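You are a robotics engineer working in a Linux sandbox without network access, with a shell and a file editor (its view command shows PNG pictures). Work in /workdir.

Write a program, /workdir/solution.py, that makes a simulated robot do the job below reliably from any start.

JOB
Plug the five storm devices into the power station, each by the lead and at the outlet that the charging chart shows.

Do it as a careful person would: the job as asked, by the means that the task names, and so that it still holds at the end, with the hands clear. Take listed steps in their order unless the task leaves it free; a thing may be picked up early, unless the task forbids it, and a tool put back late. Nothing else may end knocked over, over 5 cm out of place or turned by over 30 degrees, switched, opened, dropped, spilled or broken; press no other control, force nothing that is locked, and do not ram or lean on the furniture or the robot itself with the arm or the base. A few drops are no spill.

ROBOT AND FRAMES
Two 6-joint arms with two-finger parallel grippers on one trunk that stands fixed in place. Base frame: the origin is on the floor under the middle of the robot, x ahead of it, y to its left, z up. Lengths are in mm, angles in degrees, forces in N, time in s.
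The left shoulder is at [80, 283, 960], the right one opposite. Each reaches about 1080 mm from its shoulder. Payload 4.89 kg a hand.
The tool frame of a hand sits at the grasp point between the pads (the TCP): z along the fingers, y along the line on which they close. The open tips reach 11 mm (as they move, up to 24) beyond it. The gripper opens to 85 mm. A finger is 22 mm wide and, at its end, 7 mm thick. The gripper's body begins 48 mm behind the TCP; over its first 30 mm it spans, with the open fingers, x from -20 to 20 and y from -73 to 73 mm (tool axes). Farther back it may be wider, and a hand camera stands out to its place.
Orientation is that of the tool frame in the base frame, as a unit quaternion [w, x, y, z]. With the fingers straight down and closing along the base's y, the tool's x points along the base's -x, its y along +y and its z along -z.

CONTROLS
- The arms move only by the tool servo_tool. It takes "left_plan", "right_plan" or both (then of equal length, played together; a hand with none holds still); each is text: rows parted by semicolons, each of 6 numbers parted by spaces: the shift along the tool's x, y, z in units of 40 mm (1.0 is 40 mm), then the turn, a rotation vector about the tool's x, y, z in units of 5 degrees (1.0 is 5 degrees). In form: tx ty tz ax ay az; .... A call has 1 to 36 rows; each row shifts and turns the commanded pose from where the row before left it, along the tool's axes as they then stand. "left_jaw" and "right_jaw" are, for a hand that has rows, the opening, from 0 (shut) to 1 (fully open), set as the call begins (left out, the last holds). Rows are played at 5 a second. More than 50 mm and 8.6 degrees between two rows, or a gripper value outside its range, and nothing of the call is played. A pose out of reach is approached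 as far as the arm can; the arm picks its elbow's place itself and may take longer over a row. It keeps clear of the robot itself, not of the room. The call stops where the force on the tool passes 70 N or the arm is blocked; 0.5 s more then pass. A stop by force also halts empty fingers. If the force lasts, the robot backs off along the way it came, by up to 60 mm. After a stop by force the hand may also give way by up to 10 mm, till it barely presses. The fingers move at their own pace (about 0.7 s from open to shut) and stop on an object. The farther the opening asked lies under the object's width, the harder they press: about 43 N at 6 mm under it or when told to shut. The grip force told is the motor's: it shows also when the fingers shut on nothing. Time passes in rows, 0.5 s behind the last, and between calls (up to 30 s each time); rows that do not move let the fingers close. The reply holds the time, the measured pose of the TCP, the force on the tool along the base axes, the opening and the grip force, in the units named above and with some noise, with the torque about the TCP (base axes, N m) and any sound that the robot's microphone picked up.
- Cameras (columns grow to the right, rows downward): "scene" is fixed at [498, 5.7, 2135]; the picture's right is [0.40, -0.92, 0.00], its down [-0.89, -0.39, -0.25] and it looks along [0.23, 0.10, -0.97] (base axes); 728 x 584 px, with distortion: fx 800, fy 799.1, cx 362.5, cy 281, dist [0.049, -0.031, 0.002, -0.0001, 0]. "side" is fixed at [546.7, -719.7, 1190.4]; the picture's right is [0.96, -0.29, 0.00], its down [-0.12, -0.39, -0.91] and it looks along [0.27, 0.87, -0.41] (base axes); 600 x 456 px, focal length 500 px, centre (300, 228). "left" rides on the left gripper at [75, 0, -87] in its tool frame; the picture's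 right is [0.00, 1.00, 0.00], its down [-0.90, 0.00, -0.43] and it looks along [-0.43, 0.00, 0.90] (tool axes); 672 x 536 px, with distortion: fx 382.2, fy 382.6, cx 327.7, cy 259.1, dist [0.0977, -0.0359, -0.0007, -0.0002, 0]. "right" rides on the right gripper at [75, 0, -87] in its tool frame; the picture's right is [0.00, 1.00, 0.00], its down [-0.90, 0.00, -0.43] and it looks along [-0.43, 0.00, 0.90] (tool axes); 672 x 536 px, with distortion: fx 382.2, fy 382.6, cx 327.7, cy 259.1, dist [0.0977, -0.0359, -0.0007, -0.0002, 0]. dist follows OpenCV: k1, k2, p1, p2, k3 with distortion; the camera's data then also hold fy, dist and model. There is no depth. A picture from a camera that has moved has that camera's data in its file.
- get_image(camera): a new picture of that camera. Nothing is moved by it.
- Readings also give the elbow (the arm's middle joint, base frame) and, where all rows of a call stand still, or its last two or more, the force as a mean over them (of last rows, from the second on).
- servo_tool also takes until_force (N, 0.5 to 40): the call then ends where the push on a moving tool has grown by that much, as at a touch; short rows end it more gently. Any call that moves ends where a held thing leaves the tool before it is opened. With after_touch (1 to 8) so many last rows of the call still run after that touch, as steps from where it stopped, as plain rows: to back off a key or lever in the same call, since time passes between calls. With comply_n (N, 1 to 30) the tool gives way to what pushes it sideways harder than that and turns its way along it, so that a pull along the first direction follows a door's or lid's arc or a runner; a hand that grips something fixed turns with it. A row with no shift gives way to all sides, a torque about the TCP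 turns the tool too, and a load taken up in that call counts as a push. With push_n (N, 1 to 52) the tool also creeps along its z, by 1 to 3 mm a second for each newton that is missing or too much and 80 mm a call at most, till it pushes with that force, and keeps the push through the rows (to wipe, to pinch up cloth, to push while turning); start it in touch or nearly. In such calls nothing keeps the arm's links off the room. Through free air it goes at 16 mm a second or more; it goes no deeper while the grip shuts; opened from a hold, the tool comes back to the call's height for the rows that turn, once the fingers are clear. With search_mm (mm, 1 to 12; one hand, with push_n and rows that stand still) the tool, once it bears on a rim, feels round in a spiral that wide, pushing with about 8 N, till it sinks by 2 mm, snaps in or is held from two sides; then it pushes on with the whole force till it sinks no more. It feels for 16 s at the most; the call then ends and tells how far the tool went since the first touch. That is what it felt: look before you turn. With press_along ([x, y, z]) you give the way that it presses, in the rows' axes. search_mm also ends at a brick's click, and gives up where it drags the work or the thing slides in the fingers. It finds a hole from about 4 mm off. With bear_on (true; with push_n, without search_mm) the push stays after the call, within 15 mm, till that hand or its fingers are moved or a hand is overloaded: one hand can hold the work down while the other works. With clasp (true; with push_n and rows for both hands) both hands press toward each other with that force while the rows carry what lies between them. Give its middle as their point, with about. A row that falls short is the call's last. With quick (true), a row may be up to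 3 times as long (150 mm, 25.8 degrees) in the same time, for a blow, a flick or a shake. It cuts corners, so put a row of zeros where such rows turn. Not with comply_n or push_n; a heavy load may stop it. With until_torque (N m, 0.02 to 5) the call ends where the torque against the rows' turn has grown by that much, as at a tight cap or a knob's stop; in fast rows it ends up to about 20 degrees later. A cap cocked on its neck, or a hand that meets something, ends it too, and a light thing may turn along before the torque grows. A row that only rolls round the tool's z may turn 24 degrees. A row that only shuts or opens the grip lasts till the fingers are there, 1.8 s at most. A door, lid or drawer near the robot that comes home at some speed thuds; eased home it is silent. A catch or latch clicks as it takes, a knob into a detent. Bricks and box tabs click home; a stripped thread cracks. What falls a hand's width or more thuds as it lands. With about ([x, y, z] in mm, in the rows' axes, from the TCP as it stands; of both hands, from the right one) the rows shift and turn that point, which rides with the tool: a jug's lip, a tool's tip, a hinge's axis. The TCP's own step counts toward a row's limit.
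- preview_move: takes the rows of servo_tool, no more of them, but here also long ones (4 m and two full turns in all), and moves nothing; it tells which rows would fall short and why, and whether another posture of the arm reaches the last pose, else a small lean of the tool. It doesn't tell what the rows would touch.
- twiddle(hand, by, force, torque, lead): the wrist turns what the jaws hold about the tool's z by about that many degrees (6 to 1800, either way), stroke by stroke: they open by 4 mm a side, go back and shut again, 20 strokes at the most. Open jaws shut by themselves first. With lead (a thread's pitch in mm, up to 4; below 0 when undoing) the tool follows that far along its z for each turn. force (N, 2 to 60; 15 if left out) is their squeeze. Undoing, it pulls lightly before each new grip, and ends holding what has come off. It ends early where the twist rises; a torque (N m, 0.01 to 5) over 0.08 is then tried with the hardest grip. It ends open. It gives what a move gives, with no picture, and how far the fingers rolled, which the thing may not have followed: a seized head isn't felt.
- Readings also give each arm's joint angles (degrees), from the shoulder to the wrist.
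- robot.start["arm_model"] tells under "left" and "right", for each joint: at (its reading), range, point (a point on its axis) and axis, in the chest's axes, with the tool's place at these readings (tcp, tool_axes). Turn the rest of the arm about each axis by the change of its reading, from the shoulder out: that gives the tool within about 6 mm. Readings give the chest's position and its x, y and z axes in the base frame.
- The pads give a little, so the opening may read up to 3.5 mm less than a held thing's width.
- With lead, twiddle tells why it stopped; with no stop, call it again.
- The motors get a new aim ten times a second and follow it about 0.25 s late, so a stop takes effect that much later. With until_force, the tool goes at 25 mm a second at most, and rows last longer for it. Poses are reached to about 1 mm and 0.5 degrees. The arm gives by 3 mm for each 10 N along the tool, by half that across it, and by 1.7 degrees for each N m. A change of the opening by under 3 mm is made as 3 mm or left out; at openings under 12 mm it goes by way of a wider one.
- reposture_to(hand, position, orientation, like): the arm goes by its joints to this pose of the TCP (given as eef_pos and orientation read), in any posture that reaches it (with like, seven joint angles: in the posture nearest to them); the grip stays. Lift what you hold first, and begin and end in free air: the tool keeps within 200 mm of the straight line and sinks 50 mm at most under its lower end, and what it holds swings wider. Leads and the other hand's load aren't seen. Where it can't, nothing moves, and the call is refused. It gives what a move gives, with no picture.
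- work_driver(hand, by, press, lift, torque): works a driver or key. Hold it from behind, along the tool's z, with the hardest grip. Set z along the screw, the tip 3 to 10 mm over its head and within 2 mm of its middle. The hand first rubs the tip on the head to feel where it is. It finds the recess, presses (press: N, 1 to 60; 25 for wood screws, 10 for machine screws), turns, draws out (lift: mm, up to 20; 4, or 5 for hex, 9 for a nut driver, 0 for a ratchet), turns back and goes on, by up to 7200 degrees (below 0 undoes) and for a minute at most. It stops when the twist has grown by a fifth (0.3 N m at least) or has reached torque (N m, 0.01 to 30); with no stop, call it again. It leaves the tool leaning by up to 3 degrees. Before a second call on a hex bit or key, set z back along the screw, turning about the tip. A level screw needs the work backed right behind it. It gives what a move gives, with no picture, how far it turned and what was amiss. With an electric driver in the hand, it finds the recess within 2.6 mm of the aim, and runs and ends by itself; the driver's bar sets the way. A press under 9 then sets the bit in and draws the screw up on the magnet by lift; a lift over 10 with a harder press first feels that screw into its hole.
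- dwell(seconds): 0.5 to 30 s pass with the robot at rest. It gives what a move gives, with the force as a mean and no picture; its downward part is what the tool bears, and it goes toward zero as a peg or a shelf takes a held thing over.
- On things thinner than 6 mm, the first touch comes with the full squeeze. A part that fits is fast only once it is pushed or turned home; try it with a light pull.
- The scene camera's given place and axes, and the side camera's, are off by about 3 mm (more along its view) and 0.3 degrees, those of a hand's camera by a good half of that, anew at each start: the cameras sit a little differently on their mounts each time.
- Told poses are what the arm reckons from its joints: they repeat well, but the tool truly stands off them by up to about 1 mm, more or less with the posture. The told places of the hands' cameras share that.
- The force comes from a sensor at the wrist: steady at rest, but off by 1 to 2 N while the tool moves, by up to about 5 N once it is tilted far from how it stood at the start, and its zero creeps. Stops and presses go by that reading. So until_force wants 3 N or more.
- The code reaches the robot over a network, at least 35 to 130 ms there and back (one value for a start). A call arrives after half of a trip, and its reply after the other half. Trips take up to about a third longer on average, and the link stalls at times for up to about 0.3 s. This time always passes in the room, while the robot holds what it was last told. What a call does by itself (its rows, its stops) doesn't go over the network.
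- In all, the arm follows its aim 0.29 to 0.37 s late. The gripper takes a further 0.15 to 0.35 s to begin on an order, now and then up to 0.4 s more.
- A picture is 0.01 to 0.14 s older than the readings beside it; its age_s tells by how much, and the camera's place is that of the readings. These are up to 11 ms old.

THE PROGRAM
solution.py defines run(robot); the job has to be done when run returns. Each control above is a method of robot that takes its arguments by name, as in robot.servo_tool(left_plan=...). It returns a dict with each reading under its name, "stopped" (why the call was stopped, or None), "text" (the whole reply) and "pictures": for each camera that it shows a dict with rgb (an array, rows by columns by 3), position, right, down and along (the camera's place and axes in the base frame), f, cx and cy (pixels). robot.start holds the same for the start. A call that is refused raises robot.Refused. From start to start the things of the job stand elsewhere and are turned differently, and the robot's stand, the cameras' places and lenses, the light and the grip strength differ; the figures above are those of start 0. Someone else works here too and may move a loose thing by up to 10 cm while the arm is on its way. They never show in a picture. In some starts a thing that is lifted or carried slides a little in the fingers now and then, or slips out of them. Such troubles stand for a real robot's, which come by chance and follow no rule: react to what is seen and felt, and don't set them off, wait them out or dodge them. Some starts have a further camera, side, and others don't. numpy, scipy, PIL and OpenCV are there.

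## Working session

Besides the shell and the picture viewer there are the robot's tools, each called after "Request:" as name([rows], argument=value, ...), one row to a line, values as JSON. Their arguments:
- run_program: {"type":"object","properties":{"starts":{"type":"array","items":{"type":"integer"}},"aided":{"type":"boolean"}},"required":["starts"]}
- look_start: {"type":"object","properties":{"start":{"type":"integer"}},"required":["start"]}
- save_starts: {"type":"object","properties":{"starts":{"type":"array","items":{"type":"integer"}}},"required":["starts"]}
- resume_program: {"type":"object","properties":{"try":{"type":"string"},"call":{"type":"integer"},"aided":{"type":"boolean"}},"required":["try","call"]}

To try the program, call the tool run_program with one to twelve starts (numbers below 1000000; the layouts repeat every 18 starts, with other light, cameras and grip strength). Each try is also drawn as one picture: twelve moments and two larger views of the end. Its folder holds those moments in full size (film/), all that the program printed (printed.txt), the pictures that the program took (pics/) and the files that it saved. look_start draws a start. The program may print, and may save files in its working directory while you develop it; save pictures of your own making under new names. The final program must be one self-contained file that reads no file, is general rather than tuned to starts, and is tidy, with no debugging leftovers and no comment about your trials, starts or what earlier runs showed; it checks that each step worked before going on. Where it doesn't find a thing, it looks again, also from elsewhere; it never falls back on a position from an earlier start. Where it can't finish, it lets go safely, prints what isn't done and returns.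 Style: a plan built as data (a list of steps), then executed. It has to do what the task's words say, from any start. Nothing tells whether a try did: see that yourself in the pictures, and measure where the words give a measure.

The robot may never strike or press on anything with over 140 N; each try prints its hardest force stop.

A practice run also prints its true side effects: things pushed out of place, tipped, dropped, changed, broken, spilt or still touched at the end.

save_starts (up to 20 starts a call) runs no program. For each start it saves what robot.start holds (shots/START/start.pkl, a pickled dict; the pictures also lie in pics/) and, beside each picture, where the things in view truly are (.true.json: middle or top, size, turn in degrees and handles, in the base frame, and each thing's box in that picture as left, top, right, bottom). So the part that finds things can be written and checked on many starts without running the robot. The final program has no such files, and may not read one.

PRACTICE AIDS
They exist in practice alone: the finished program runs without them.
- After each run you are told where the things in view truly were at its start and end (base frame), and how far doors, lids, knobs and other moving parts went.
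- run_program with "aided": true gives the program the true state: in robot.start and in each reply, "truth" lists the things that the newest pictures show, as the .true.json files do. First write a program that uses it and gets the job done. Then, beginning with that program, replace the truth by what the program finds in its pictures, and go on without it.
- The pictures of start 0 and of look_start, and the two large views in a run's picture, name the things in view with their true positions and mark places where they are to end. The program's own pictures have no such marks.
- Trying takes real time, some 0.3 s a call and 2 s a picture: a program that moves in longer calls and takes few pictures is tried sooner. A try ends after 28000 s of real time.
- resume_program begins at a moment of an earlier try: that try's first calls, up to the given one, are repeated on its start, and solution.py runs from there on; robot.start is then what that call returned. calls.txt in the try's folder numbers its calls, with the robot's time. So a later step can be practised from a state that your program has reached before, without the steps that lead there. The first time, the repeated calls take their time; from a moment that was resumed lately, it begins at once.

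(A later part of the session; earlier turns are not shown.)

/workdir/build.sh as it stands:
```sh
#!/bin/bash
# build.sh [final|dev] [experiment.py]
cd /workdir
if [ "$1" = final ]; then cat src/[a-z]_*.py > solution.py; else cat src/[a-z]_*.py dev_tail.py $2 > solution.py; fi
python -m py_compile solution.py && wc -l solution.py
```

```bash
cd /workdir && cat src/c_find.py
```

```text
# ---------------------------------------------------------------- finding devices and sockets


def device_pattern(kind):
    """What shows where around a device: (points in its own axes, mask, weight)."""
    half, top = kind.width / 2, kind.height
    along, rise = np.linspace(-half + 5, half - 5, 9), np.linspace(5, top - 6, 3)
    beside = lattice([0], [-half - 6, -half - 2, half + 2, half + 6], rise)
    ahead = lattice([-9, -4], along, [0])
    pattern = [(ahead, "table", 0.2), (ahead, kind.colour, -0.3)]
    if kind is STATION:
        ends = lattice([-1], [-half + 2, -half + 6, half - 6, half - 2], rise)
        return pattern + [(lattice([0], along * 0.85, [4, 8, 34, 54]), "dark", 0.26),
                          (ends, "teal", 0.54), (beside, "teal", -0.15)]
    edges = np.vstack([lattice([0], along, [3.5, 7]), lattice([0], [-half + 2, half - 2], rise)])
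    upper = np.vstack([lattice([0], along, [top - 6]), lattice([5, 10], along, [top])])
    pattern.append((beside, kind.colour, -0.4))
    if kind is WALKIE:
        body = lattice([48], [-17, 17], [50, 65, 80])
        return pattern + [(edges, "dark", 0.35), (upper, "dark", 0.15), (body, "green", 0.3)]
    return pattern + [(edges, kind.colour, 0.45), (upper, kind.colour, 0.35)]


def device_score(views, pattern, places, yaw):
    """For each place (x, y), how well the views agree with the pattern: 1 at best."""
    feet = np.column_stack([places, np.full(len(places), views[0].table)])
    total = np.zeros(len(feet))
    for local, colour, weight in pattern:
        points = feet[:, None] + local @ level_axes(yaw)
        shown = seen = 0.0
        for view in views:
            free = view.sample(view.free, points)
            free = free * ramp(np.abs(points[..., 1] - view.origin[1]), 330, 60)
            shown, seen = shown + free * view.sample(view.masks[colour], points), seen + free
        total += weight * (shown / (seen + 0.02)).mean(1)
    return total


def find_device(views, kind, places):
    """The device of this kind that stands at one of the places or near it, or None."""
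    pattern = device_pattern(kind)
    scores = device_score(views, pattern, places, 0)
    around = lattice(np.arange(-12, 13, 3), np.arange(-15, 16, 3))
    trials = []
    for _ in range(3):
        start = places[np.argmax(scores)]
        scores[np.linalg.norm(places - start, axis=1) < 22] = -1
        for yaw in (-24, -16, -9, -4, 0, 4, 9, 16, 24):
            near = device_score(views, pattern, start + around, yaw)
            trials.append((near.max(), *(start + around[np.argmax(near)]), yaw))
    (x, y, yaw), score = climb(lambda p: device_score(views, pattern, p[None, :2], p[2])[0],
                               max(trials)[1:], (2, 2, 3), 0.3)
    if score < 0.55 or abs(yaw) > 50:
        return None
    return Device(kind, np.array([x, y, views[0].table]), yaw)


def shows_an_end(view, station):
    """Whether one of the station's teal ends shows where it should: then its outlets are counted right."""
    ends = (station.at(lattice([-1], side * (STATION.width / 2 - np.arange(2, 7)), (15, 30, 45, 60))) for side in (1, -1))
    return max(view.sample(view.masks["teal"], end).mean() for end in ends) > 0.4


def align_face(view, device):
    """The device, set exactly on the edge that its face makes with the table."""
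    along = np.linspace(-1, 1, 25) * (device.kind.width / 2 - 7)
    root = np.sqrt(view.rgb)

    def colours(points):
        return np.stack([view.sample(root[..., i], points) for i in range(3)], -1)

    face = np.median(colours(device.at(lattice([0], along, [6, 9]))), axis=0)
    table = np.median(colours(device.at(lattice([-6, -3], along, [0]))), axis=0)
    leads = view.leads(but="white" if device.kind is FAN else device.kind.colour)
    trials = lattice(np.arange(-8, 8.1, 0.25), np.arange(-9, 9.1, 0.5))
    depths = trials[:, :1] - np.tan(np.radians(trials[:, 1:])) * along

    def line(offset):
        return device.at(np.stack([depths + offset, 0 * depths + along, 0 * depths], -1))

    step = colours(line(0.8)) - colours(line(-0.8))
    step *= (view.sample(view.free, line(0)) * (1 - view.sample(leads, line(-1.5))))[..., None]
    if device.kind is FAN:
        strength = (step[..., 0] - step[..., 2]).mean(1)
    else:
        strength = (step @ (face - table)).mean(1)
    depth, turn = trials[np.argmax(strength)]
    return replace(device, foot=device.at([depth, 0, 0]), yaw=device.yaw + turn)


def socket_picture(kind, face_colour, scale):
    """What an empty socket looks like from the front."""
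    width, height = kind.rim
    up, left = np.meshgrid(*[np.arange(-round(size * scale), round(size * scale) + 1) / scale
                             for size in (height / 2 + 2, width / 2 + 1.6)], indexing="ij")
    if kind is ROUND:
        outside = np.hypot(up, left) - width / 2
    else:
        outside = np.maximum(np.abs(up) - height / 2, np.abs(left) - width / 2)
    picture = np.where(outside[..., None] > 0, face_colour, np.where(outside[..., None] > -0.7, 0.6, 0.1))
    return cv2.GaussianBlur(picture.astype(np.float32), (0, 0), 0.4 * scale)


def find_socket(view, device, index, reach):
    """The device, moved so that this socket lies where it is seen; None where it isn't."""
    kind, left, height = device.kind.sockets[index]
    scale = 5
    ups, lefts = (np.arange(-round(size * scale), round(size * scale) + 1) / scale
                  for size in (kind.rim[1] / 2 + 2 + reach[1], kind.rim[0] / 2 + 1.6 + reach[0]))
    up, across = np.meshgrid(height + ups, left + lefts, indexing="ij")
    patch = view.unfold(view.rgb, device.at(np.stack([0 * up, across, up], -1)))
    middle = patch[:, len(lefts) // 2 - 3 * scale:len(lefts) // 2 + 3 * scale]
    sample = socket_picture(kind, np.median(middle.reshape(-1, 3), axis=0), scale)
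    match = cv2.matchTemplate(patch, sample, cv2.TM_CCOEFF_NORMED)
    row, column = np.unravel_index(np.argmax(match), match.shape)
    if match[row, column] < 0.55:
        return None
    seen = device.at([0, left + lefts[column + sample.shape[1] // 2], height + ups[row + sample.shape[0] // 2]])
    ray = seen - view.origin
    socket = view.origin + ray * (device.socket(index)[2] - view.origin[2]) / ray[2]
    return replace(device, foot=device.foot + socket - device.socket(index))


# ---------------------------------------------------------------- finding plugs


def plug_outline(points, pose, size, rounding, slant):
    """How much of each point (x, y) a plug covers, seen along the slant (shift per mm of height)."""
    ahead, left = heading(pose[2])[:2], heading(pose[2] + 90)[:2]
    offset = points - pose[:2] - slant * size[1] / 2
    aside = np.array([-slant[1], slant[0]]) / (np.linalg.norm(slant) + 1e-6)
    ways = np.array([ahead, left, aside, (ahead + left) / 2 ** 0.5, (ahead - left) / 2 ** 0.5])
    extent = (np.abs(ways @ np.array([ahead, left, slant]).T) @ (np.array([BODY, *size]) / 2 - rounding)
              + rounding * np.hypot(1, ways @ slant) + 1e-3)
    extent[2] += 99 * (not aside.any())
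    body = (np.abs(offset @ ways.T) - extent).max(1)
    behind = -(offset @ ahead) - BODY / 2
    radius = np.interp(behind, (0, 10, 11), (3.7, 2.5, 2.0)) * np.hypot(1, left @ slant)
    tail = np.maximum(np.abs(offset @ left) - radius, np.abs(behind - 9) - 11)
    return ramp(np.minimum(body, tail), 0.7, -0.7)


def fit_plug(view, colour, kinds, ground, start, closely):
    """The plug that best explains the colour around the start (x, y, yaw)."""
    level = view.table + 6
    points = start[:2] + lattice(np.arange(-44, 44.1, 0.9), np.arange(-44, 44.1, 0.9))
    local = (points - start[:2]) @ level_axes(start[2])[:2, :2].T
    points = points[(np.abs(local[:, 0]) < 44) & (np.abs(local[:, 1]) < 15 + 0.4 * np.abs(local[:, 0]))]
    spots = np.column_stack([points, np.full(len(points), level)])
    known = view.sample(ground, spots) * (1 - 0.7 * view.sample(view.leads(but=colour), spots))
    evidence = (2 * view.sample(view.masks[colour], spots) - 1) * known
    slant = (start[:2] - view.origin[:2]) / (view.origin[2] - level)
    points = points + 6 * slant
    shapes = [(kind, False) for kind in dict.fromkeys(kinds)]
    shapes += [(kind, True) for kind, _ in shapes if closely and kind is not ROUND]

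    def cover(pose, kind, on_edge):
        size = np.array([kind.height, kind.width] if on_edge else [kind.width, kind.height], float)
        size[0] *= (view.origin[2] - level) / (view.origin[2] - view.table - size[1] + kind.rounding)
        return plug_outline(points, pose, size, kind.rounding, slant)

    def best(shape, begin, steps):
        return (*climb(lambda p: cover(p, *shape) @ evidence, begin, steps, 0.15), shape)

    pose, _, _ = max((best(shapes[0], start + [0, 0, turn], (3, 3, 10)) for turn in (0, 180)), key=lambda r: r[1])
    fits = [best(shape, pose, (1, 1, 3)) for shape in shapes]
    pose, score, (kind, on_edge) = max(fits, key=lambda r: r[1] * (0.97 if r[2][1] else 1))
    inside = cover(pose, kind, on_edge)
    around = np.clip(plug_outline(points, pose, np.array([kind.width + 9, kind.height]), 1, slant) - inside, 0, 1)
    around /= around.sum() + 1
    fit = score / (0.5 * inside @ known + 0.5 * inside.sum() + 1) - around @ np.maximum(evidence, 0)
    plug = Plug(colour, kind, np.array([*pose[:2], view.table]), wrapped(pose[2]), on_edge, fit, closely)
    if colour == "white":
        flanks = (plug.at(lattice(np.arange(-16, 17, 2), side * np.arange(12, 28, 2), [0])) for side in (1, -1))
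        plug.fit *= ramp(min(view.sample(view.masks["table"], flank).mean() for flank in flanks), 0.1, 0.35)
    return plug


def find_plugs(view, colour, kinds, devices, centre, reach, closely=False):
    """The plugs of this colour that lie on the table within reach of the centre."""
    ground = view.open_ground(devices)
    xs, ys = (centre[i] + np.arange(-reach, reach) for i in (0, 1))
    plane = np.stack(np.meshgrid(xs, ys, view.table + 6, indexing="ij"), -1)[:, :, 0]
    mask = (view.unfold(view.masks[colour] * ground, plane) > 0.5).astype(np.uint8)
    thick = cv2.morphologyEx(mask, cv2.MORPH_OPEN, cv2.getStructuringElement(cv2.MORPH_ELLIPSE, (7, 7)))
    count, labels, stats, _ = cv2.connectedComponentsWithStats(thick)
    plugs = []
    for label in range(1, count):
        if not 70 < stats[label, cv2.CC_STAT_AREA] < 1600:
            continue
        blob = plane[labels == label][:, :2]
        middle = blob.mean(0)
        near = plane[(mask > 0) & (np.linalg.norm(plane[..., :2] - middle, axis=-1) < 30)][:, :2]
        axis = np.linalg.svd(near - middle, full_matrices=False)[2][0]
        start = np.array([*middle, np.degrees(np.arctan2(axis[1], axis[0]))])
        plugs.append(fit_plug(view, colour, kinds, ground, start, closely))
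    return distinct([plug for plug in plugs
                     if plug.fit > 0.45 and not any(device.is_beside(plug.foot) for device in devices)])


def distinct(plugs):
    """The best of each group of sightings of one plug, the best first."""
    kept = []
    for plug in sorted(plugs, key=lambda p: -p.fit):
        if all(np.linalg.norm(plug.foot - other.foot) > 16 for other in kept):
            kept.append(plug)
    return kept


def shows_plug(view, colour, device, index):
    """Whether a plug of this colour sticks out of the socket."""
    kind, left, height = device.kind.sockets[index]
    back = lattice(np.arange(-26, -15), np.arange(-3, 3.1), [kind.height / 2]) + [0, left, height]
    return view.sample(view.masks[colour], device.at(back)).mean() > 0.5
```

```bash
cd /workdir && cat src/d_arm.py src/e_grip.py
```

```text
# ---------------------------------------------------------------- the arms

TIP = 23.5                                  # from the TCP to the ends of the nearly shut fingers
CAMERA = np.array([75, 0, -87 - TIP])       # in tool axes, from the fingers' ends
OPEN = 85
FINGERS_DOWN = np.diag([-1.0, 1.0, -1.0])


@dataclass(frozen=True)
class Pose:
    """Where the fingers end. The hand faces along yaw; tilt leans its wrist back, roll to the right."""
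    tip: np.ndarray
    yaw: float = 0.0
    tilt: float = 0.0
    roll: float = 0.0

    @classmethod
    def putting(cls, local, point, yaw, tilt, roll=0.0):
        """The pose that has this point of the tool at that point of the room."""
        return cls(point - cls(np.zeros(3), yaw, tilt, roll).at(local), yaw, tilt, roll)

    @cached_property
    def axes(self):
        return Rotation.from_euler("ZXY", [self.yaw, self.roll, -self.tilt], degrees=True).as_matrix() @ FINGERS_DOWN

    @property
    def tcp(self):
        return self.at([0, 0, -TIP])

    @property
    def angles(self):
        return np.array([self.yaw, self.tilt, self.roll])

    def at(self, local):
        return self.tip + np.asarray(local, float) @ self.axes.T

    def local(self, point):
        return (point - self.tip) @ self.axes

    def shifted(self, shift):
        return replace(self, tip=self.tip + shift)

    def drawn_back(self, distance):
        return self.shifted(-distance * self.axes[:, 2])

    def towards(self, other, part):
        return Pose(self.tip + part * (other.tip - self.tip), *(self.angles + part * (other.angles - self.angles)))


@cache
def hand_outline(opening):
    """Points on the outside of the gripper and its camera (tool axes, from the fingers' ends)."""
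    half = opening / 2
    points = []
    for rise in (0, 6, 18, 30, 38, 46, 58, 70, 82, 95, 110):
        fingers = np.interp(rise, (0, 6, 30, 60), (half + 7, half + 14.5, half + 14.5, half + 31))
        links = np.interp(rise, (30, 46, 70, 95), (0, 46, 56, 66))
        long, wide = 11 if rise < 37 else 19.5, max(fingers, links)
        points.append(lattice((-long, 0, long), np.linspace(-wide, wide, 9), [-rise]))
    points.append(lattice(np.linspace(-54, 98, 12), (-28, 0, 28), (-110, -130, -150)))
    return np.vstack(points)


def clearance(pose, opening, devices):
    """The least distance between the hand and the devices."""
    points = pose.at(hand_outline(round(opening)))
    least = np.inf
    for device in devices:
        local = (points - device.foot) @ level_axes(device.yaw).T
        for near, far, right, left, top in device.boxes() + device.plug_boxes():
            outside = np.maximum(np.maximum([near, right, -np.inf] - local, local - [far, left, top]), 0)
            least = min(least, np.linalg.norm(outside, axis=1).min())
    return least


class Arm:
    """One arm: the pose it is told to hold, what it last felt, and all that was heard as it moved."""

    def __init__(self, robot, side):
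        self.robot, self.side = robot, side
        self.sign = 1 if side == "left" else -1
        self.reading = robot.start
        first_joint = np.array(robot.start["arm_model"][side]["point"][0])
        self.base = np.array(robot.start["chest position"]) + first_joint @ np.array(robot.start["chest axes"])
        self.pose = self.measured()
        self.mount = np.zeros(3)
        self.heard = ""

    @property
    def force(self):
        return np.array(self.reading[f"{self.side}_wrist_force"])

    @property
    def opening(self):
        return self.reading[f"{self.side}_opening"]

    def measured(self):
        w, x, y, z = self.reading[f"{self.side}_orientation"]
        axes = Rotation.from_quat([x, y, z, w]).as_matrix()
        yaw, roll, pitch = Rotation.from_matrix(axes @ FINGERS_DOWN).as_euler("ZXY", degrees=True)
        return Pose(np.array(self.reading[f"{self.side}_eef_pos"]) + TIP * axes[:, 2], yaw, -pitch, roll)

    def spare_reach(self, pose):
        """How much farther the arm could stretch than this pose asks."""
        x, y, z = pose.at([0, 0, -TIP - 242]) - self.base
        if abs(pose.yaw - np.degrees(np.arctan2(y, x))) > 160:
            return -np.inf
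        return 811 - np.hypot(np.sqrt(max(x * x + y * y - 133 ** 2, 0)) - 97, z)

    def drawn_in(self, pose):
        """The pose, brought nearer to the arm's base if it is out of reach."""
        inward = (self.base - pose.tip) * [1, 1, 0]
        short = np.clip(4 - self.spare_reach(pose), 0, 150)
        return pose.shifted(1.1 * short * inward / np.linalg.norm(inward))

    def _rows(self, poses, step):
        rows, last = [], self.pose
        for goal in poses:
            start = last
            turn = np.abs(goal.angles - start.angles).sum()
            count = int(max(np.linalg.norm(goal.tip - start.tip) / step, turn / 8)) + 1
            for pose in (start.towards(goal, (i + 1) / count) for i in range(count)):
                twist = Rotation.from_matrix(last.axes.T @ pose.axes).as_rotvec(degrees=True)
                rows.append(np.r_[(pose.tcp - last.tcp) @ last.axes / 40, twist / 5])
                last = pose
        return rows

    def move(self, *poses, opening=None, step=45, hold=0, **options):
        """Goes through the poses and stays for hold rows. False where the move was stopped."""
        rows = self._rows(poses, step) + [np.zeros(6)] * hold
        if opening is not None:
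            options[f"{self.side}_jaw"] = opening / OPEN
        for first in range(0, len(rows), 36):
            plan = "; ".join(" ".join(f"{value:.5f}" for value in row) for row in rows[first:first + 36])
            self.reading = self.robot.servo_tool(**{f"{self.side}_plan": plan}, **options)
            self.heard += "".join(line for line in self.reading["text"].splitlines() if line.startswith("heard"))
            if self.reading["stopped"]:
                self.pose = self.measured()
                return False
        self.pose = poses[-1] if poses else self.pose
        measured = self.measured()
        astray = np.linalg.norm(measured.tip - self.pose.tip) > 4 and np.linalg.norm(self.force) < 4
        if astray or "push_n" in options:
            self.pose = measured
        return True

    def settle(self, *poses, **options):
        """Moves through free air, then takes out what the readings show to be left over."""
        if not self.move(*poses, hold=2, **options):
            return False
        for gain in (0.9, 0.6, 0.5):
            if np.linalg.norm(self.measured().tip - poses[-1].tip) < 0.6:
                break
            self.pose = self.pose.towards(self.measured(), gain)
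            self.move(poses[-1], hold=2)
        return True

    def set_fingers(self, opening):
        """Opens or shuts the fingers, and waits till they stand still."""
        self.move(opening=opening, hold=5)
        for _ in range(3):
            before = self.opening
            if abs(before - opening) < 1.5:
                break
            self.move(hold=1)
            if abs(self.opening - before) < 0.3:
                break

    def picture(self):
        return self.robot.get_image(camera=self.side)["pictures"][self.side]

    def view(self, table):
        return View(self.picture(), self.pose.axes @ self.mount, table, self.opening > OPEN - 5)

# ---------------------------------------------------------------- ways to hold a plug

GAP = 4         # between each pad and the plug as the fingers come down


@dataclass(frozen=True)
class Grip:
    """Where along a plug the pads take it, how the hand leans, and how near the table they come."""
    ahead: float
    tilt: float
    low: float
    turn: float = 0.0

    def pose(self, plug):
        rise = self.low + 11 * np.sin(np.radians(abs(self.tilt)))
        return Pose(plug.at([self.ahead, 0, rise]), wrapped(plug.yaw + self.turn), self.tilt)

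    def at_socket(self, device, index, depth=0.0):
        """The pose that holds the plug in line with the socket; at depth 0 it is home."""
        kind = device.kind.sockets[index][0]
        foot = device.socket(index) + (depth - BODY / 2) * heading(device.yaw) - kind.height / 2 * UP
        return self.pose(Plug("", kind, foot, device.yaw))


DEEP = Grip(-4, 15, 1.0)
SHALLOW = Grip(-4, 8, 4.3)      # passes over a lead that lies beside the plug


class Clutter:
    """The leads that lie about a plug, as one view shows them. Amounts are in square mm."""

    def __init__(self, view, plug, devices):
        self.view, self.plug = view, plug
        half = plug.width / 2 + 2
        body = plug.at(lattice((-BODY / 2 - 3, BODY / 2 + 3), (-half, half), (0, 20 if plug.on_edge else 14)))
        tail = plug.at(lattice((-BODY / 2 - 20, 0), (-7, 7), (0, 8)))
        pin = plug.at(lattice((BODY / 2 - 1, BODY / 2 + plug.kind.pin + 3), (-half, half), (0, 10)))
        masks = {colour: view.masks[colour] for colour in LEAD_COLOURS}
        masks[plug.colour] = view.without(view.without(masks[plug.colour], body), tail)
        masks["white"] = view.without(masks["white"], pin)
        ground = view.open_ground(devices)
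        self.own = masks[plug.colour] * ground
        self.leads = np.max(list(masks.values()), axis=0) * ground
        self.bare = view.masks["table"] * ground

    def amount(self, back, front, aside, height=3):
        zone = lattice(np.arange(back, front + 0.1), np.arange(-aside, aside + 0.1), [height])
        return self.view.sample(self.leads, self.plug.at(zone)).sum()

    def on_top(self):
        return self.amount(-BODY / 2, BODY / 2, self.plug.width / 2 - 2, height=12)

    def against(self):
        return self.amount(-BODY / 2, BODY / 2, self.plug.width / 2 + 3)

    def in_the_way(self, grip):
        """How much of other leads the pads would meet or shut in."""
        aside = self.plug.width / 2 + GAP + (9 if grip.low < 4 else 1)
        return self.amount(grip.ahead - 13, grip.ahead + 13, aside)

    def clear_places(self, yaws):
        """Where the plug could be laid instead, the clearest and nearest first."""
        plug = self.plug
        feet = plug.foot + lattice(np.arange(-100, 101, 5), np.arange(-100, 101, 5), [0])
        zone = lattice(np.arange(-20, 23, 3), np.arange(-24, 25, 3), [2])
        weight = 9 * np.where(np.abs(zone[:, 1]) < plug.kind.width / 2 + GAP + 3, 1, 0.15)
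        costs = [(1 - self.view.sample(self.bare, feet[:, None] + zone @ level_axes(yaw))) @ weight
                 + 0.3 * np.linalg.norm(feet - plug.foot, axis=1) + 0.5 * abs(wrapped(yaw - plug.yaw)) for yaw in yaws]
        for rank in np.argsort(np.concatenate(costs)):
            yield replace(plug, foot=feet[rank % len(feet)], yaw=yaws[rank // len(feet)])

    def lead_points(self):
        """Points on top of the plug's own lead; first those close behind the plug and clear of other leads."""
        span = np.arange(-140, 141)
        plane = self.plug.at(lattice(span, span, [2.5])).reshape(len(span), len(span), 3)
        own = cv2.distanceTransform((self.view.unfold(self.own, plane) > 0.5).astype(np.uint8), cv2.DIST_L2, 3)
        crowded = cv2.dilate(self.view.unfold(self.view.leads(but=self.plug.colour), plane), np.ones((23, 23)))
        usable = (own > 1.5) & (np.linalg.norm(plane - self.plug.foot, axis=-1) > 42)
        costs = np.linalg.norm(plane - self.plug.at([-45, 0, 0]), axis=-1) + 45 * crowded
        return plane[usable][np.argsort(costs[usable])][::5] + 1.5 * UP
```

```bash
cd /workdir && sed -n 1,330p src/f_job.py
```

```text
# ---------------------------------------------------------------- the job

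TABLE_GUESS = 740
AHEAD = heading(0)
CLICKED, STUCK, MISSED = "clicked", "stuck", "missed"
NUDGES = ((0, 0), (1.7, 3), (-1.7, -2), (3.2, 9), (-3.4, -5), (1.5, 12), (5, 6), (-5, 0))   # rise, and tilt with it


@dataclass
class Hold:
    """A plug in a hand, and where it was taken from."""
    arm: Arm
    plug: Plug
    grip: Grip

    def lasts(self):
        return abs(self.arm.opening - self.plug.width) < 1.5


class Job:
    def __init__(self, robot):
        self.arms = [Arm(robot, "left"), Arm(robot, "right")]
        self.table = TABLE_GUESS
        self.devices = {}                                       # by kind, as last seen
        self.stops = {}                                         # by kind: how far ahead it stands when seated
        self.loose = {colour: [] for colour in LEAD_COLOURS}    # the plugs that lie on the table
        self.clicks = {}                                        # by socket: pops heard before its click
        self.awkward = None                                     # the plug that last failed, as it then lay
        self.flips = 0
        self.parked = set()

    def pops(self):
        """How often a plug has been heard to come out of a socket."""
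        return sum(arm.heard.count("pop") for arm in self.arms)

    # ------------------------------------------------------------ getting about

    def best_arm(self, *poses):
        return max(self.arms, key=lambda arm: min(arm.spare_reach(pose) for pose in poses))

    def room(self, pose, opening):
        return clearance(pose, opening, self.devices.values())

    def fits(self, pose, opening):
        return self.best_arm(pose).spare_reach(pose) > 0 and self.room(pose, opening) > 3

    def fly(self, arm, goal, opening):
        """Takes an empty hand to the goal, over everything on the table; the other hand makes way."""
        for other in self.arms:
            if other is not arm:
                self.park(other)
        self.parked.discard(arm)
        return self._cross(arm, goal, opening)

    def park(self, arm):
        if arm not in self.parked:
            self._cross(arm, Pose(np.array([520, 430 * arm.sign, self.table + 240]), tilt=15), OPEN)
            self.parked.add(arm)

    def _cross(self, arm, goal, opening):
        for height in (110, 200):
            start, end = (arm.drawn_in(pose.shifted(max(self.table + height - pose.tip[2], 0) * UP))
                          for pose in (arm.pose, goal))
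            if min(self.room(start.towards(end, part), OPEN) for part in np.linspace(0, 1, 12)) > 8:
                break
        if start.tip[2] > arm.pose.tip[2] + 5:
            arm.move(start, step=30)
        return arm.move(end, arm.drawn_in(goal), opening=opening, step=40, hold=2)

    def look(self, arm, pose):
        self.fly(arm, pose, OPEN)
        return arm.view(self.table)

    def look_ahead(self, point, back, above, tilt, yaw=0.0):
        """A view of the point from a camera that far back from it and that far above it."""
        pose = Pose.putting(CAMERA, point - back * heading(yaw) + above * UP, yaw, tilt)
        return self.look(self.best_arm(pose), pose)

    def look_down(self, arm, point):
        front = min(device.foot[0] for device in self.devices.values())
        camera = np.array([min(point[0], front - 70), point[1] - 20 * arm.sign, self.table + 235])
        return self.look(arm, Pose.putting(CAMERA, camera, 90 * arm.sign, -10))

    def look_along(self, x, height, tilt):
        """Views of the whole table, from left to right."""
        return [self.look(self.arms[y < 0], Pose(np.array([x, y, self.table + height]), tilt=tilt))
                for y in (400, 200, 0, -200, -400)]

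    # ------------------------------------------------------------ getting to know the scene

    def check_cameras(self):
        for arm in self.arms:
            for x, y in ((720, 400), (700, 250), (680, 100)):
                self.fly(arm, Pose(np.array([x, y * arm.sign, self.table + 200]), tilt=-10), OPEN)
                pose = arm.measured()
                error = mount_error(arm.picture(), pose.tcp, pose.axes)
                if error is not None:
                    arm.mount = error
                    break
        return True

    def feel_table(self):
        arm = self.arms[0]
        view = self.look(arm, Pose(np.array([640, 200, self.table + 240]), tilt=10))
        spots = lattice(np.arange(660, 770, 5), np.arange(50, 400, 5), [self.table])
        patch = lattice(np.arange(-16, 17, 4), np.arange(-22, 23, 4), [0])
        bare = view.sample(view.masks["table"] * view.free, spots[:, None] + patch).mean(1)
        spot = Pose(spots[np.argmax(bare)])
        self.fly(arm, spot.shifted(45 * UP), 14)
        if arm.move(spot.shifted(-25 * UP), step=2, until_force=4):
            return False
        self.table = arm.pose.tip[2]
        return True

    def find_devices(self):
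        """Looks along the whole table for the devices, from a second distance if need be."""
        views, places = [], lattice(np.arange(700, 1000, 8), np.arange(-600, 640, 8))
        for stand in ((640, 238, 18), (700, 280, 8)):
            views += self.look_along(*stand)
            if all([self.note(find_device(views, kind, places)) for kind in DEVICES]):
                return True
        return False

    def find_leads(self):
        """Looks along the whole table for the loose plugs, and from above too if some are missing."""
        self.loose = {colour: [] for colour in LEAD_COLOURS}

        def all_found(views):
            for view in views:
                for colour in filter(self.free_ends, LEAD_COLOURS):
                    seen = find_plugs(view, colour, self.free_ends(colour), self.devices.values(),
                                      (760, view.origin[1]), 220)
                    self.loose[colour] = distinct(self.loose[colour] + seen)
            return all(len(self.loose[colour]) >= len(self.free_ends(colour)) for colour in LEAD_COLOURS)

        return all_found(self.look_along(640, 238, 18)) or all_found(
            [self.look_down(self.arms[y < 0], (800, y)) for y in (500, 330, 160, 0, -160, -330, -500)])

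    def note(self, device):
        """Remembers where a device has been seen."""
        if device is not None:
            known = self.devices.get(device.kind, device)
            device = self.devices[device.kind] = replace(device, taken=known.taken)
        return device

    def is_taken(self, kind, index):
        return kind in self.devices and index in self.devices[kind].taken

    def free_ends(self, colour):
        """The kinds of this lead's plugs that are in no socket yet."""
        return [kind.sockets[index][0] for kind, index in LEAD_SOCKETS[colour] if not self.is_taken(kind, index)]

    def mark(self, kind, index, taken):
        device = self.devices[kind]
        self.devices[kind] = replace(device, taken=tuple(i for i in device.taken if i != index) + (index,) * taken)

    def locate(self, kind):
        """Looks for a device where it last stood, then all along the table."""
        for again in (False, True):
            if again:
                self.find_devices()
            if kind in self.devices:
                foot = self.devices[kind].foot
                view = self.look_ahead(foot, 210, 260, 15)
                places = foot[:2] + lattice(np.arange(-120, 81, 6), np.arange(-110, 111, 6))
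                device = find_device([view], kind, places)
                if device is not None:
                    return self.note(align_face(view, device))
        return None

    def sight(self, kind, index):
        """The device as a close look at this socket shows it; None unless the socket is there and empty."""
        device = self.devices.get(kind)
        if device is None:
            return None
        view = self.look_ahead(device.socket(index), 140, 135, 30, device.yaw)
        device = find_socket(view, align_face(view, device), index, (10, 6))
        return self.note(device) if device and (kind is not STATION or shows_an_end(view, device)) else None

    # ------------------------------------------------------------ seating the devices

    def slide_back(self, device, squaring):
        """Pushes a device with the fingertips till it stops; returns where its foot should then be."""
        gap = 14 + 20 * abs(np.tan(np.radians(device.yaw)))
        start = Pose.putting([-11, 0, 0], device.foot - gap * AHEAD + 22 * UP, 0, 15)
        arm = self.best_arm(start.shifted(50 * AHEAD))
        force = 36 if device.kind is STATION else 7
        self.fly(arm, start.shifted(35 * UP), 28)
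        arm.move(start, step=10)
        gone = 0.0
        while gone < 150:
            before = gone
            arm.move(start.shifted((gone + 60) * AHEAD), step=2, until_force=force)
            gone = (arm.pose.tip - start.tip) @ AHEAD
            if gone - before < 3:
                break
        if squaring:
            slant = np.sin(np.radians(device.yaw))
            arm.move(arm.pose.shifted([2 + 40 * abs(slant), device.kind.depth * slant, 0]), step=1.5, until_force=20)
        arm.move(arm.pose.shifted(-15 * AHEAD), arm.pose.shifted(30 * (UP - AHEAD)), step=15)
        return device.foot + (gone - gap) * AHEAD

    def seat(self, kind):
        """Slides a device squarely back against its stop, so that it can take the push of a plug."""
        device, at_stop = self.locate(kind), False
        for _ in range(3):
            if device is None:
                return False
            stop = self.slide_back(device, squaring=at_stop)
            self.note(replace(device, foot=stop))
            device = self.locate(kind)
            at_stop = device is not None and abs(device.foot[0] - stop[0]) < 12
            if at_stop:
                self.stops[kind] = device.foot[0]
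                if abs(device.yaw) < 2.6:
                    break
        return at_stop

    def ready(self, kind, index):
        """The device, seated and with this socket closely seen, or None."""
        device = self.sight(kind, index) or (self.locate(kind) and self.sight(kind, index))
        if device and not device.taken and (self.stops.get(kind, np.inf) - device.foot[0] > 12 or abs(device.yaw) > 4):
            self.seat(kind)
            return self.sight(kind, index)
        return device

    # ------------------------------------------------------------ picking a plug

    def expected_plug(self, colour, device, index):
        """The loose plug of this lead that is meant for the socket, as last seen."""
        kind = device.kind.sockets[index][0]
        plugs = [plug for plug in self.loose[colour] if plug.kind is kind or not plug.seen_closely]
        if kind is ROUND and device.kind is STATION:
            partner = self.devices.get(next(other for _, lead, other in CHART if lead == colour), device)
            return max(plugs[:2], key=lambda plug: abs(plug.foot[1] - partner.foot[1]), default=None)
        return min(plugs, key=lambda plug: plug.kind is not kind, default=None)

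    def remember(self, old, *new):
        """Puts newer sightings of a lead's plugs in the place of an older one."""
        self.loose[old.colour] = [*new] + [plug for plug in self.loose[old.colour] if all(
            np.linalg.norm(plug.foot - other.foot) > 16 for other in (old, *new))]

    def watch(self, colour, device, index):
        """The plug for this socket as a close look shows it, with what lies about it; None if it isn't found."""
        searches = 2
        for _ in range(9):
            expected = self.expected_plug(colour, device, index)
            if expected is None:
                if not searches:
                    break
                searches -= 1
                self.find_leads()
                continue
            view = self.look_down(self.best_arm(DEEP.pose(expected), DEEP.at_socket(device, index)), expected.foot)
            seen = find_plugs(view, colour, self.free_ends(colour), self.devices.values(), expected.foot, 120, True)
            near = [plug for plug in seen if np.linalg.norm(plug.foot - expected.foot) < 30]
            self.remember(expected, *(near or [replace(plug, seen_closely=False) for plug in seen]))
            if near and (near[0].kind is device.kind.sockets[index][0] or near[0].on_edge):
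                return Clutter(view, near[0], self.devices.values())
        return None

    def carrier(self, plug, grip, device, index):
        """The arm that can take the plug with this grip and bring it to the socket, or None."""
        poses = grip.pose(plug), grip.at_socket(device, index, 8)
        arm = self.best_arm(*poses)
        return arm if min(map(arm.spare_reach, poses)) > 0 and self.fits(poses[0], plug.width + 2 * GAP) else None

    def close_on(self, arm, pose, width):
        """Brings the fingers down on both sides of a plug and shuts them. False where something is in the way."""
        if not self.fly(arm, pose.drawn_back(45), width + 2 * GAP):
            return False
        arm.set_fingers(width + 2 * GAP)
        arm.settle(pose.drawn_back(18), step=12)
        arm.move(pose, step=5, hold=1)
        if arm.measured().tip[2] - pose.tip[2] > 3.2:
            return False
        arm.set_fingers(0)
        return True

    def grasp(self, arm, plug, grip):
        """Lifts a plug off the table. The opening tells which plug it is, and whether it lay on its edge."""
        pose = grip.pose(plug)
        if self.close_on(arm, pose, WIDE.width if plug.on_edge else plug.width):
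            ways = [replace(plug, kind=kind, on_edge=on_edge)
                    for kind in self.free_ends(plug.colour) for on_edge in (False, True)]
            hold = Hold(arm, min(ways, key=lambda way: abs(way.width - arm.opening)),
                        replace(grip, low=grip.low + arm.measured().tip[2] - pose.tip[2]))
            if hold.lasts() and arm.move(pose.shifted(14 * UP), step=7) and hold.lasts():
                return hold
        self.let_go(arm)
        self.awkward = plug
        return None

    def let_go(self, arm):
        arm.set_fingers(min(max(arm.opening, 12) + 2 * GAP, OPEN))
        arm.move(arm.pose.drawn_back(45), step=15)

    def lay_down(self, hold, place):
        """Lowers the held plug onto the table at that place and lets go; one on its edge is rolled flat."""
        arm, pose = hold.arm, hold.grip.pose(place)
        arm.move(pose.shifted(14 * UP), step=20)
        if hold.plug.on_edge:
            self.flips += 1
            rolled = [replace(pose, tip=place.foot + 25 * UP, roll=roll * (-1) ** self.flips) for roll in (65, -65)]
            pose = max(rolled, key=lambda way: min(self.room(way, 26), arm.spare_reach(way), 15))
            arm.move(pose.shifted(18 * UP), step=20)
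        arm.move(pose.shifted(0.5 * UP), step=3, until_force=8)
        self.let_go(arm)
        self.remember(hold.plug, replace(place, kind=hold.plug.kind, on_edge=False, seen_closely=False))

    def tow(self, clutter):
        """Draws a plug away from the devices by its lead, under a fingertip. False where there is no room to."""
        plug = clutter.plug
        starts = (Pose.putting([7, 0, 0], point, 0, tilt) for point in clutter.lead_points() for tilt in (15, 30))
        start = next((pose for pose in starts if self.fits(pose, 0)), None)
        if start is None:
            return False
        way = (start.tip - plug.foot) * [1, 1, 0]
        way = way / np.linalg.norm(way) + np.interp(plug.foot[0], (680, 780), (1.0, -1.5)) * AHEAD
        way = 60 * way / np.linalg.norm(way)
        arm = self.best_arm(start)
        self.fly(arm, start.drawn_back(45), 0)
        arm.settle(start.drawn_back(12), step=12)
        arm.move(start.shifted(-6 * UP), step=2, until_force=3)
        arm.move(arm.pose.shifted(way), step=5, push_n=4)
        arm.move(arm.pose.drawn_back(45), step=15)
        self.remember(plug, replace(plug, foot=plug.foot + 0.7 * way))
        return True
```

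```bash
cd /workdir && sed -n '331,$p' src/f_job.py; cat dev_tail.py
```

```text
    def shift(self, clutter, device, index):
        """Lays a plug where it can be taken cleanly. False where the hand has no room to take it."""
        plug = clutter.plug
        grips = [Grip(ahead, 4, 4.3, turn) for turn in (0, 180) for ahead in range(-14, 15, 2)]
        grip = min((grip for grip in grips if self.fits(grip.pose(plug), WIDE.width + 2 * GAP)), default=None,
                   key=lambda g: clutter.in_the_way(g) + 0.1 * g.ahead ** 2 + 0.2 * max(abs(g.pose(plug).yaw), 100)
                   + 0.05 * g.turn)
        if grip is None:
            return False
        arm = self.best_arm(grip.pose(plug))
        yaw = np.clip(plug.yaw, -100, 100)
        station = self.devices[STATION].foot
        slack = max(np.linalg.norm(plug.foot - station) + 5, 300)
        place = next((place for place in clutter.clear_places((yaw, 0.7 * yaw))
                      if np.linalg.norm(place.foot - station) < slack and arm.spare_reach(grip.pose(place)) > 0
                      and self.room(grip.pose(place), 26) > 8 and self.carrier(place, DEEP, device, index)), None)
        if place is None:
            return False
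        hold = self.grasp(arm, plug, grip)
        if hold:
            self.lay_down(hold, place)
        return True

    def pick(self, colour, device, index):
        """Takes the plug for this socket, after freeing it if need be. None where that fails."""
        for tolerance in (15, 15, 20, 30, 50, 90, 200):
            clutter = self.watch(colour, device, index)
            if clutter is None:
                return None
            plug, awkward, self.awkward = clutter.plug, self.awkward, None
            failed_here = awkward is not None and np.linalg.norm(awkward.foot - plug.foot) < 12
            if (failed_here or clutter.on_top() > tolerance) and self.tow(clutter):
                continue
            grips = [grip for grip in (DEEP, SHALLOW) if self.carrier(plug, grip, device, index)
                     and max(clutter.against(), clutter.in_the_way(grip)) < tolerance]
            if grips and not plug.on_edge:
                hold = self.grasp(self.carrier(plug, grips[0], device, index), plug, grips[0])
                if hold and hold.plug.kind is plug.kind and not hold.plug.on_edge:
                    return hold
                if hold:
                    self.lay_down(hold, plug)
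            elif not self.shift(clutter, device, index):
                self.tow(clutter)
        return None

    # ------------------------------------------------------------ plugging in

    def route(self, hold, device, index):
        """The way from where the plug lay to the socket. It turns while still low, so that the lead folds flat."""
        start = hold.grip.pose(hold.plug).shifted(14 * UP)
        end = hold.grip.at_socket(device, index, -hold.plug.kind.pin - 8)
        away = start.shifted(min(device.foot[0] - 75 - start.tip[0], 0) * AHEAD)
        turned = replace(end, tip=away.tip + (end.tip - away.tip) * [0, 0.12, 0])
        over = end.shifted(24 * UP)
        rising = replace(over, tip=np.array([*turned.towards(over, 0.4).tip[:2], over.tip[2]]))
        return [hold.arm.drawn_in(pose) for pose in (start, away, turned, rising, over)] + [end]

    def push(self, arm, ahead, trial):
        """Pushes a held plug on in small steps, giving way sideways. True once it clicks.

        A trial ends early where the plug stands on the socket's rim."""
        snaps, rest = arm.heard.count("snap"), arm.force
        loads, places, aside = [0.0], [arm.pose.tip @ ahead], np.zeros(3)
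        for _ in range(26):
            moved = arm.move(arm.pose.shifted(2 * ahead + 0.1 * aside), hold=2)
            if arm.heard.count("snap") > snaps:
                return True
            felt = arm.force - rest
            loads.append(max(-felt @ ahead, loads[-1]))
            places.append(arm.measured().tip @ ahead)
            aside = (felt - (felt @ ahead) * ahead) * (loads[-1] > 3)
            sunk = np.interp(16, loads, places) - np.interp(5, loads, places)
            if not moved or arm.opening < 8 or loads[-1] > 48 or (trial and loads[-1] > 16 and sunk < 1.4):
                break
        return False

    def press_home(self, hold, device, index):
        """Tries the held plug in the socket, a little higher or lower each time: CLICKED, STUCK or MISSED."""
        arm, ahead, left = hold.arm, heading(device.yaw), heading(device.yaw + 90)
        socket = device.socket(index)
        pin = hold.grip.at_socket(device, index, -hold.plug.kind.pin).local(socket)
        seen = find_socket(arm.view(self.table), device, index, (6, 6))
        for rise, tilt in NUDGES:
            if seen is not None:
                socket = socket + (seen.socket(index) - socket) @ left * left
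            start = Pose.putting(pin, socket + rise * UP - 2 * ahead, device.yaw, hold.grip.tilt + tilt)
            if arm.settle(start, step=4) and self.push(arm, ahead, trial=True):
                return CLICKED
            if not hold.lasts():
                return STUCK
            arm.move(start.shifted(-6 * ahead), step=5, hold=1)
            seen = find_socket(arm.view(self.table), device, index, (6, 6))
            if seen is None:        # the pin has stayed in the socket and drawn the device along
                return CLICKED if self.push(arm, ahead, trial=False) else STUCK
        return MISSED

    def leave_plugged(self, arm, kind, index, clicked):
        """Lets go of a plug that is, or may be, in its socket."""
        self.mark(kind, index, True)
        self.clicks[kind, index] = self.pops() if clicked else None
        arm.move(arm.measured())
        self.let_go(arm)

    def insert(self, hold, device, index):
        """Carries the plug to the socket and pushes it home; failing that, puts it back."""
        arm, route = hold.arm, self.route(hold, device, index)
        if arm.settle(*route, step=18) and hold.lasts():
            outcome = self.press_home(hold, device, index)
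            if outcome != MISSED:
                self.remember(hold.plug)
                self.leave_plugged(arm, device.kind, index, outcome == CLICKED)
                return
            if arm.move(*route[::-1], step=18) and hold.lasts():
                self.lay_down(hold, hold.plug)
                self.awkward = hold.plug
                return
        self.remember(hold.plug, replace(hold.plug, foot=np.array([*arm.pose.tip[:2], self.table])))
        self.let_go(arm)

    def press_again(self, kind, index):
        """Takes a plug that may sit loosely in its socket and pushes it on firmly."""
        device = self.devices[kind]
        pose = DEEP.at_socket(device, index, -2)
        arm = self.best_arm(pose)
        had_clicked = self.clicks[kind, index] is not None
        held = self.close_on(arm, pose, kind.sockets[index][0].width) and arm.opening > 8
        clicked = held and (self.push(arm, heading(device.yaw), trial=False) or had_clicked)
        self.leave_plugged(arm, kind, index, clicked)

    def is_plugged(self, colour, kind, index):
        device = self.devices[kind]
        return shows_plug(self.look_ahead(device.socket(index), 85, 225, 8, device.yaw), colour, device, index)

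    def connect(self, colour, kind, index):
        """Sees to it that one end of a lead is in its socket, and has clicked there."""
        for tries_left in range(4, -1, -1):
            if self.is_taken(kind, index):
                if self.is_plugged(colour, kind, index) or (self.locate(kind) and self.is_plugged(colour, kind, index)):
                    if self.clicks[kind, index] == self.pops():
                        return True
                    if tries_left:
                        self.press_again(kind, index)
                    continue
                if not self.sight(kind, index):
                    break
                self.mark(kind, index, False)
            device = tries_left and self.ready(kind, index)
            hold = device and self.pick(colour, device, index)
            if not hold:
                break
            self.insert(hold, device, index)
        return False

    def release(self):
        """Puts down whatever the hands hold."""
        for arm in self.arms:
            if arm.opening < 20:
                arm.pose = arm.measured()
                self.let_go(arm)

    def finish(self):
        for arm in self.arms:
            self.park(arm)
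        return True


def make_plan():
    """The steps as (what it achieves, method of Job, its arguments)."""
    leads = sorted(CHART, key=lambda line: ("blue", "red", "green", "white", "orange").index(line[1]))
    connections = [
        *[(f"plug the {colour} lead into outlet {outlet}", Job.connect, (colour, STATION, outlet - 1))
          for outlet, colour, _ in leads],
        *[(f"plug the {colour} lead into the {kind.name}", Job.connect, (colour, kind, 0))
          for _, colour, kind in leads],
    ]
    return [
        ("check the cameras", Job.check_cameras, ()),
        ("find the table's top", Job.feel_table, ()),
        ("find the devices", Job.find_devices, ()),
        *[(f"seat the {kind.name}", Job.seat, (kind,)) for kind in DEVICES],
        ("find the leads", Job.find_leads, ()),
        *connections,
        *connections,       # the second round inspects each socket, and makes good what is amiss
        ("move the hands clear", Job.finish, ()),
    ]


def run(robot):
    job = Job(robot)
    done = {}
    for words, step, arguments in make_plan():
        try:
            done[words] = step(job, *arguments)
        except robot.Refused:
            done[words] = False
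            job.release()
    for words, achieved in done.items():
        if not achieved:
            print(f"Not done: {words}.")


# ================================================================ development only
import pickle as _pk, time as _time, sys as _sys
np.set_printoptions(suppress=True,linewidth=250,precision=1)
class _Spy:
    def __init__(s,robot): s.robot=robot; s.start=robot.start; s.Refused=robot.Refused; s.last=robot.start; s.read={k:v for k,v in robot.start.items() if k!='pictures'}; s.n=0; s.calls=0; s.truth=None
    def servo_tool(s,**kw):
        r=s.robot.servo_tool(**kw); s.calls+=1; s.read={k:v for k,v in r.items() if k!='pictures'}
        ex=[l for l in r['text'].split('\n') if not l.startswith(('t:','left_','right_','chest','left joints','right joints'))]
        h='left' if 'left_plan' in kw else 'right'
        ex=[l[:110] for l in ex if not l.startswith(('stops so far','heard: snap')) and not ('until_force' in kw and l.startswith('stopped') and 'touch' in l)]
        if ex: _log('   !',f'#{s.calls}',h,ex,'F',r[h+'_wrist_force'],'at',r[h+'_eef_pos'])
        return r
    def get_image(s,camera):
        r=s.robot.get_image(camera=camera); s.calls+=1; s.n+=1
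        f=_sys._getframe(1); names=[]
        while f: names.append(f.f_code.co_name); f=f.f_back
        tag=next((n for n in names if n in ('check_cameras','feel_table','find_devices','find_leads','locate','sight','watch','is_plugged','press_home','grasp','read_chart')),'pic')
        s.truth=r.get('truth'); job=_S.get('job')
        _pk.dump(dict(pic=r['pictures'][camera],read=s.read,truth=s.truth,table=job.table,mount={a.side:a.mount for a in job.arms},
                      devices=[(d.kind.name,d.foot,d.yaw,d.taken) for d in job.devices.values()]),open(f'p{s.n:03d}_{tag}.pkl','wb'))
        return r
    def __getattr__(s,n):
        s.calls+=1; return getattr(s.robot,n)
_S={}
_logf=open('log.txt','w')
def _log(*a): print(*a,file=_logf,flush=True)
def _fmt(x):
    if isinstance(x,Plug): return f"<{x.colour} {x.kind.name}{' EDGE' if x.on_edge else ''} {x.foot[:2]} {x.yaw:.0f} fit {x.fit:.2f}>"
    if isinstance(x,Device): return f"<{x.kind.name} {x.foot[:2]} {x.yaw:.1f}>"
    if isinstance(x,Hold): return f"<hold {x.arm.side} open {x.arm.opening} F {x.arm.force}>"
    if isinstance(x,Arm): return x.side
    if isinstance(x,Grip): return f"grip({x.ahead},{x.tilt},{x.low},{x.turn})"
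    if isinstance(x,(DeviceKind,PlugKind)): return x.name
    if isinstance(x,Clutter): return f"{_fmt(x.plug)} c{x.on_top():.0f}/{x.against():.0f}/{x.in_the_way(DEEP):.0f}/{x.in_the_way(SHALLOW):.0f}"
    if isinstance(x,(View,Pose)): return ''
    if isinstance(x,(tuple,list)): return ' '.join(map(_fmt,x))
    return str(x)
def _wrap(name,show_args=True):
    f=getattr(Job,name,None)
    if f is None: return
    def g(self,*a,**k):
        spy=_S['spy']
        if name=='connect':
            _log(f"== {_fmt(a)} #{spy.calls} t {spy.read['t']}")
            _pk.dump(dict(table=self.table,mount=[x.mount for x in self.arms],devices=[(d.kind.name,d.foot,d.yaw,d.taken) for d in self.devices.values()],
                 stops={k.name:v for k,v in self.stops.items()},loose={c:[(p.kind.name,p.foot,p.yaw,p.on_edge,p.fit) for p in P] for c,P in self.loose.items()}),open(f's{spy.calls:04d}.pkl','wb'))
        if name=='push': _S['curve']=[]
        r=f(self,*a,**k)
        _log(f"  {name} {_fmt(a) if show_args else ''} -> {_fmt(r)} [#{spy.calls} p{spy.n}]")
        if name=='push': _log('     curve '+' '.join(_S.pop('curve')))
        if name=='find_devices': _log('     '+_fmt(list(self.devices.values())))
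        if name=='find_leads': _log('     '+_fmt(list(self.loose.values())))
        if name=='feel_table': _log('     table',self.table,self.arms[0].force,[x.mount for x in self.arms])
        if name in ('connect','seat'): _S.setdefault('sum',[]).append((name,r))
        if name in ('tow','shift','push','find_leads','grasp','press_again'): _S.setdefault(name,[]).append(bool(r))
        return r
    setattr(Job,name,g)
for _n in ('feel_table','find_devices','find_leads','seat','grasp','lay_down','is_plugged','press_again'): _wrap(_n)
for _n in ('locate','sight','watch','tow','shift','push','press_home','insert','connect'): _wrap(_n,False)
_move=Arm.move
def _m(self,*p,**k):
    r=_move(self,*p,**k)
    if 'curve' in _S:
        m=self.measured(); _S['curve'].append(f"{m.tip[0]:.1f}({self.force[0]:.0f},{self.force[1]:.0f},{self.force[2]:.0f}){'*' if 'snap' in self.reading['text'] else ''}")
    elif 'until_force' in k: _log('     touch',not r,self.measured().tip,self.force)
    elif _sys._getframe(1).f_code.co_name=='set_fingers' and k.get('opening')==0: _log('     shut',self.opening,self.force)
    return r
Arm.move=_m
_init=Job.__init__
def _i(self,robot): _init(self,robot); _S['job']=self
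Job.__init__=_i
def _restore(job,path):
    d=_pk.load(open(path,'rb')); job.table=d['table']
    for a,m in zip(job.arms,d['mount']): a.mount=m
    for n,f,y,t in d['devices']:
        k=[k for k in DEVICES if k.name==n][0]; job.devices[k]=Device(k,f,y,t); job.stops[k]=d.get('stops',{}).get(n,f[0])
        for i in t: job.clicks[k,i]=0
    for c,P in d['loose'].items(): job.loose[c]=[Plug(c,{'wide':WIDE,'narrow':NARROW,'round':ROUND}[k],f,y,e,fit) for k,f,y,e,fit in P]
_run=run
def run(robot):
    _S['spy']=spy=_Spy(robot); t0=_time.time()
    (globals().get('experiment') or _run)(spy)
    print('connected',''.join('1' if r else '0' for n,r in _S.get('sum',[]) if n=='connect'),{k:''.join('01'[x] for x in _S[k]) for k in ('tow','shift','grasp','push','find_leads','press_again') if k in _S},'t',spy.read['t'],'pics',spy.n,'wall',round(_time.time()-t0))
```

```bash
cd /workdir && ./build.sh dev
```

```text
1360 solution.py
```

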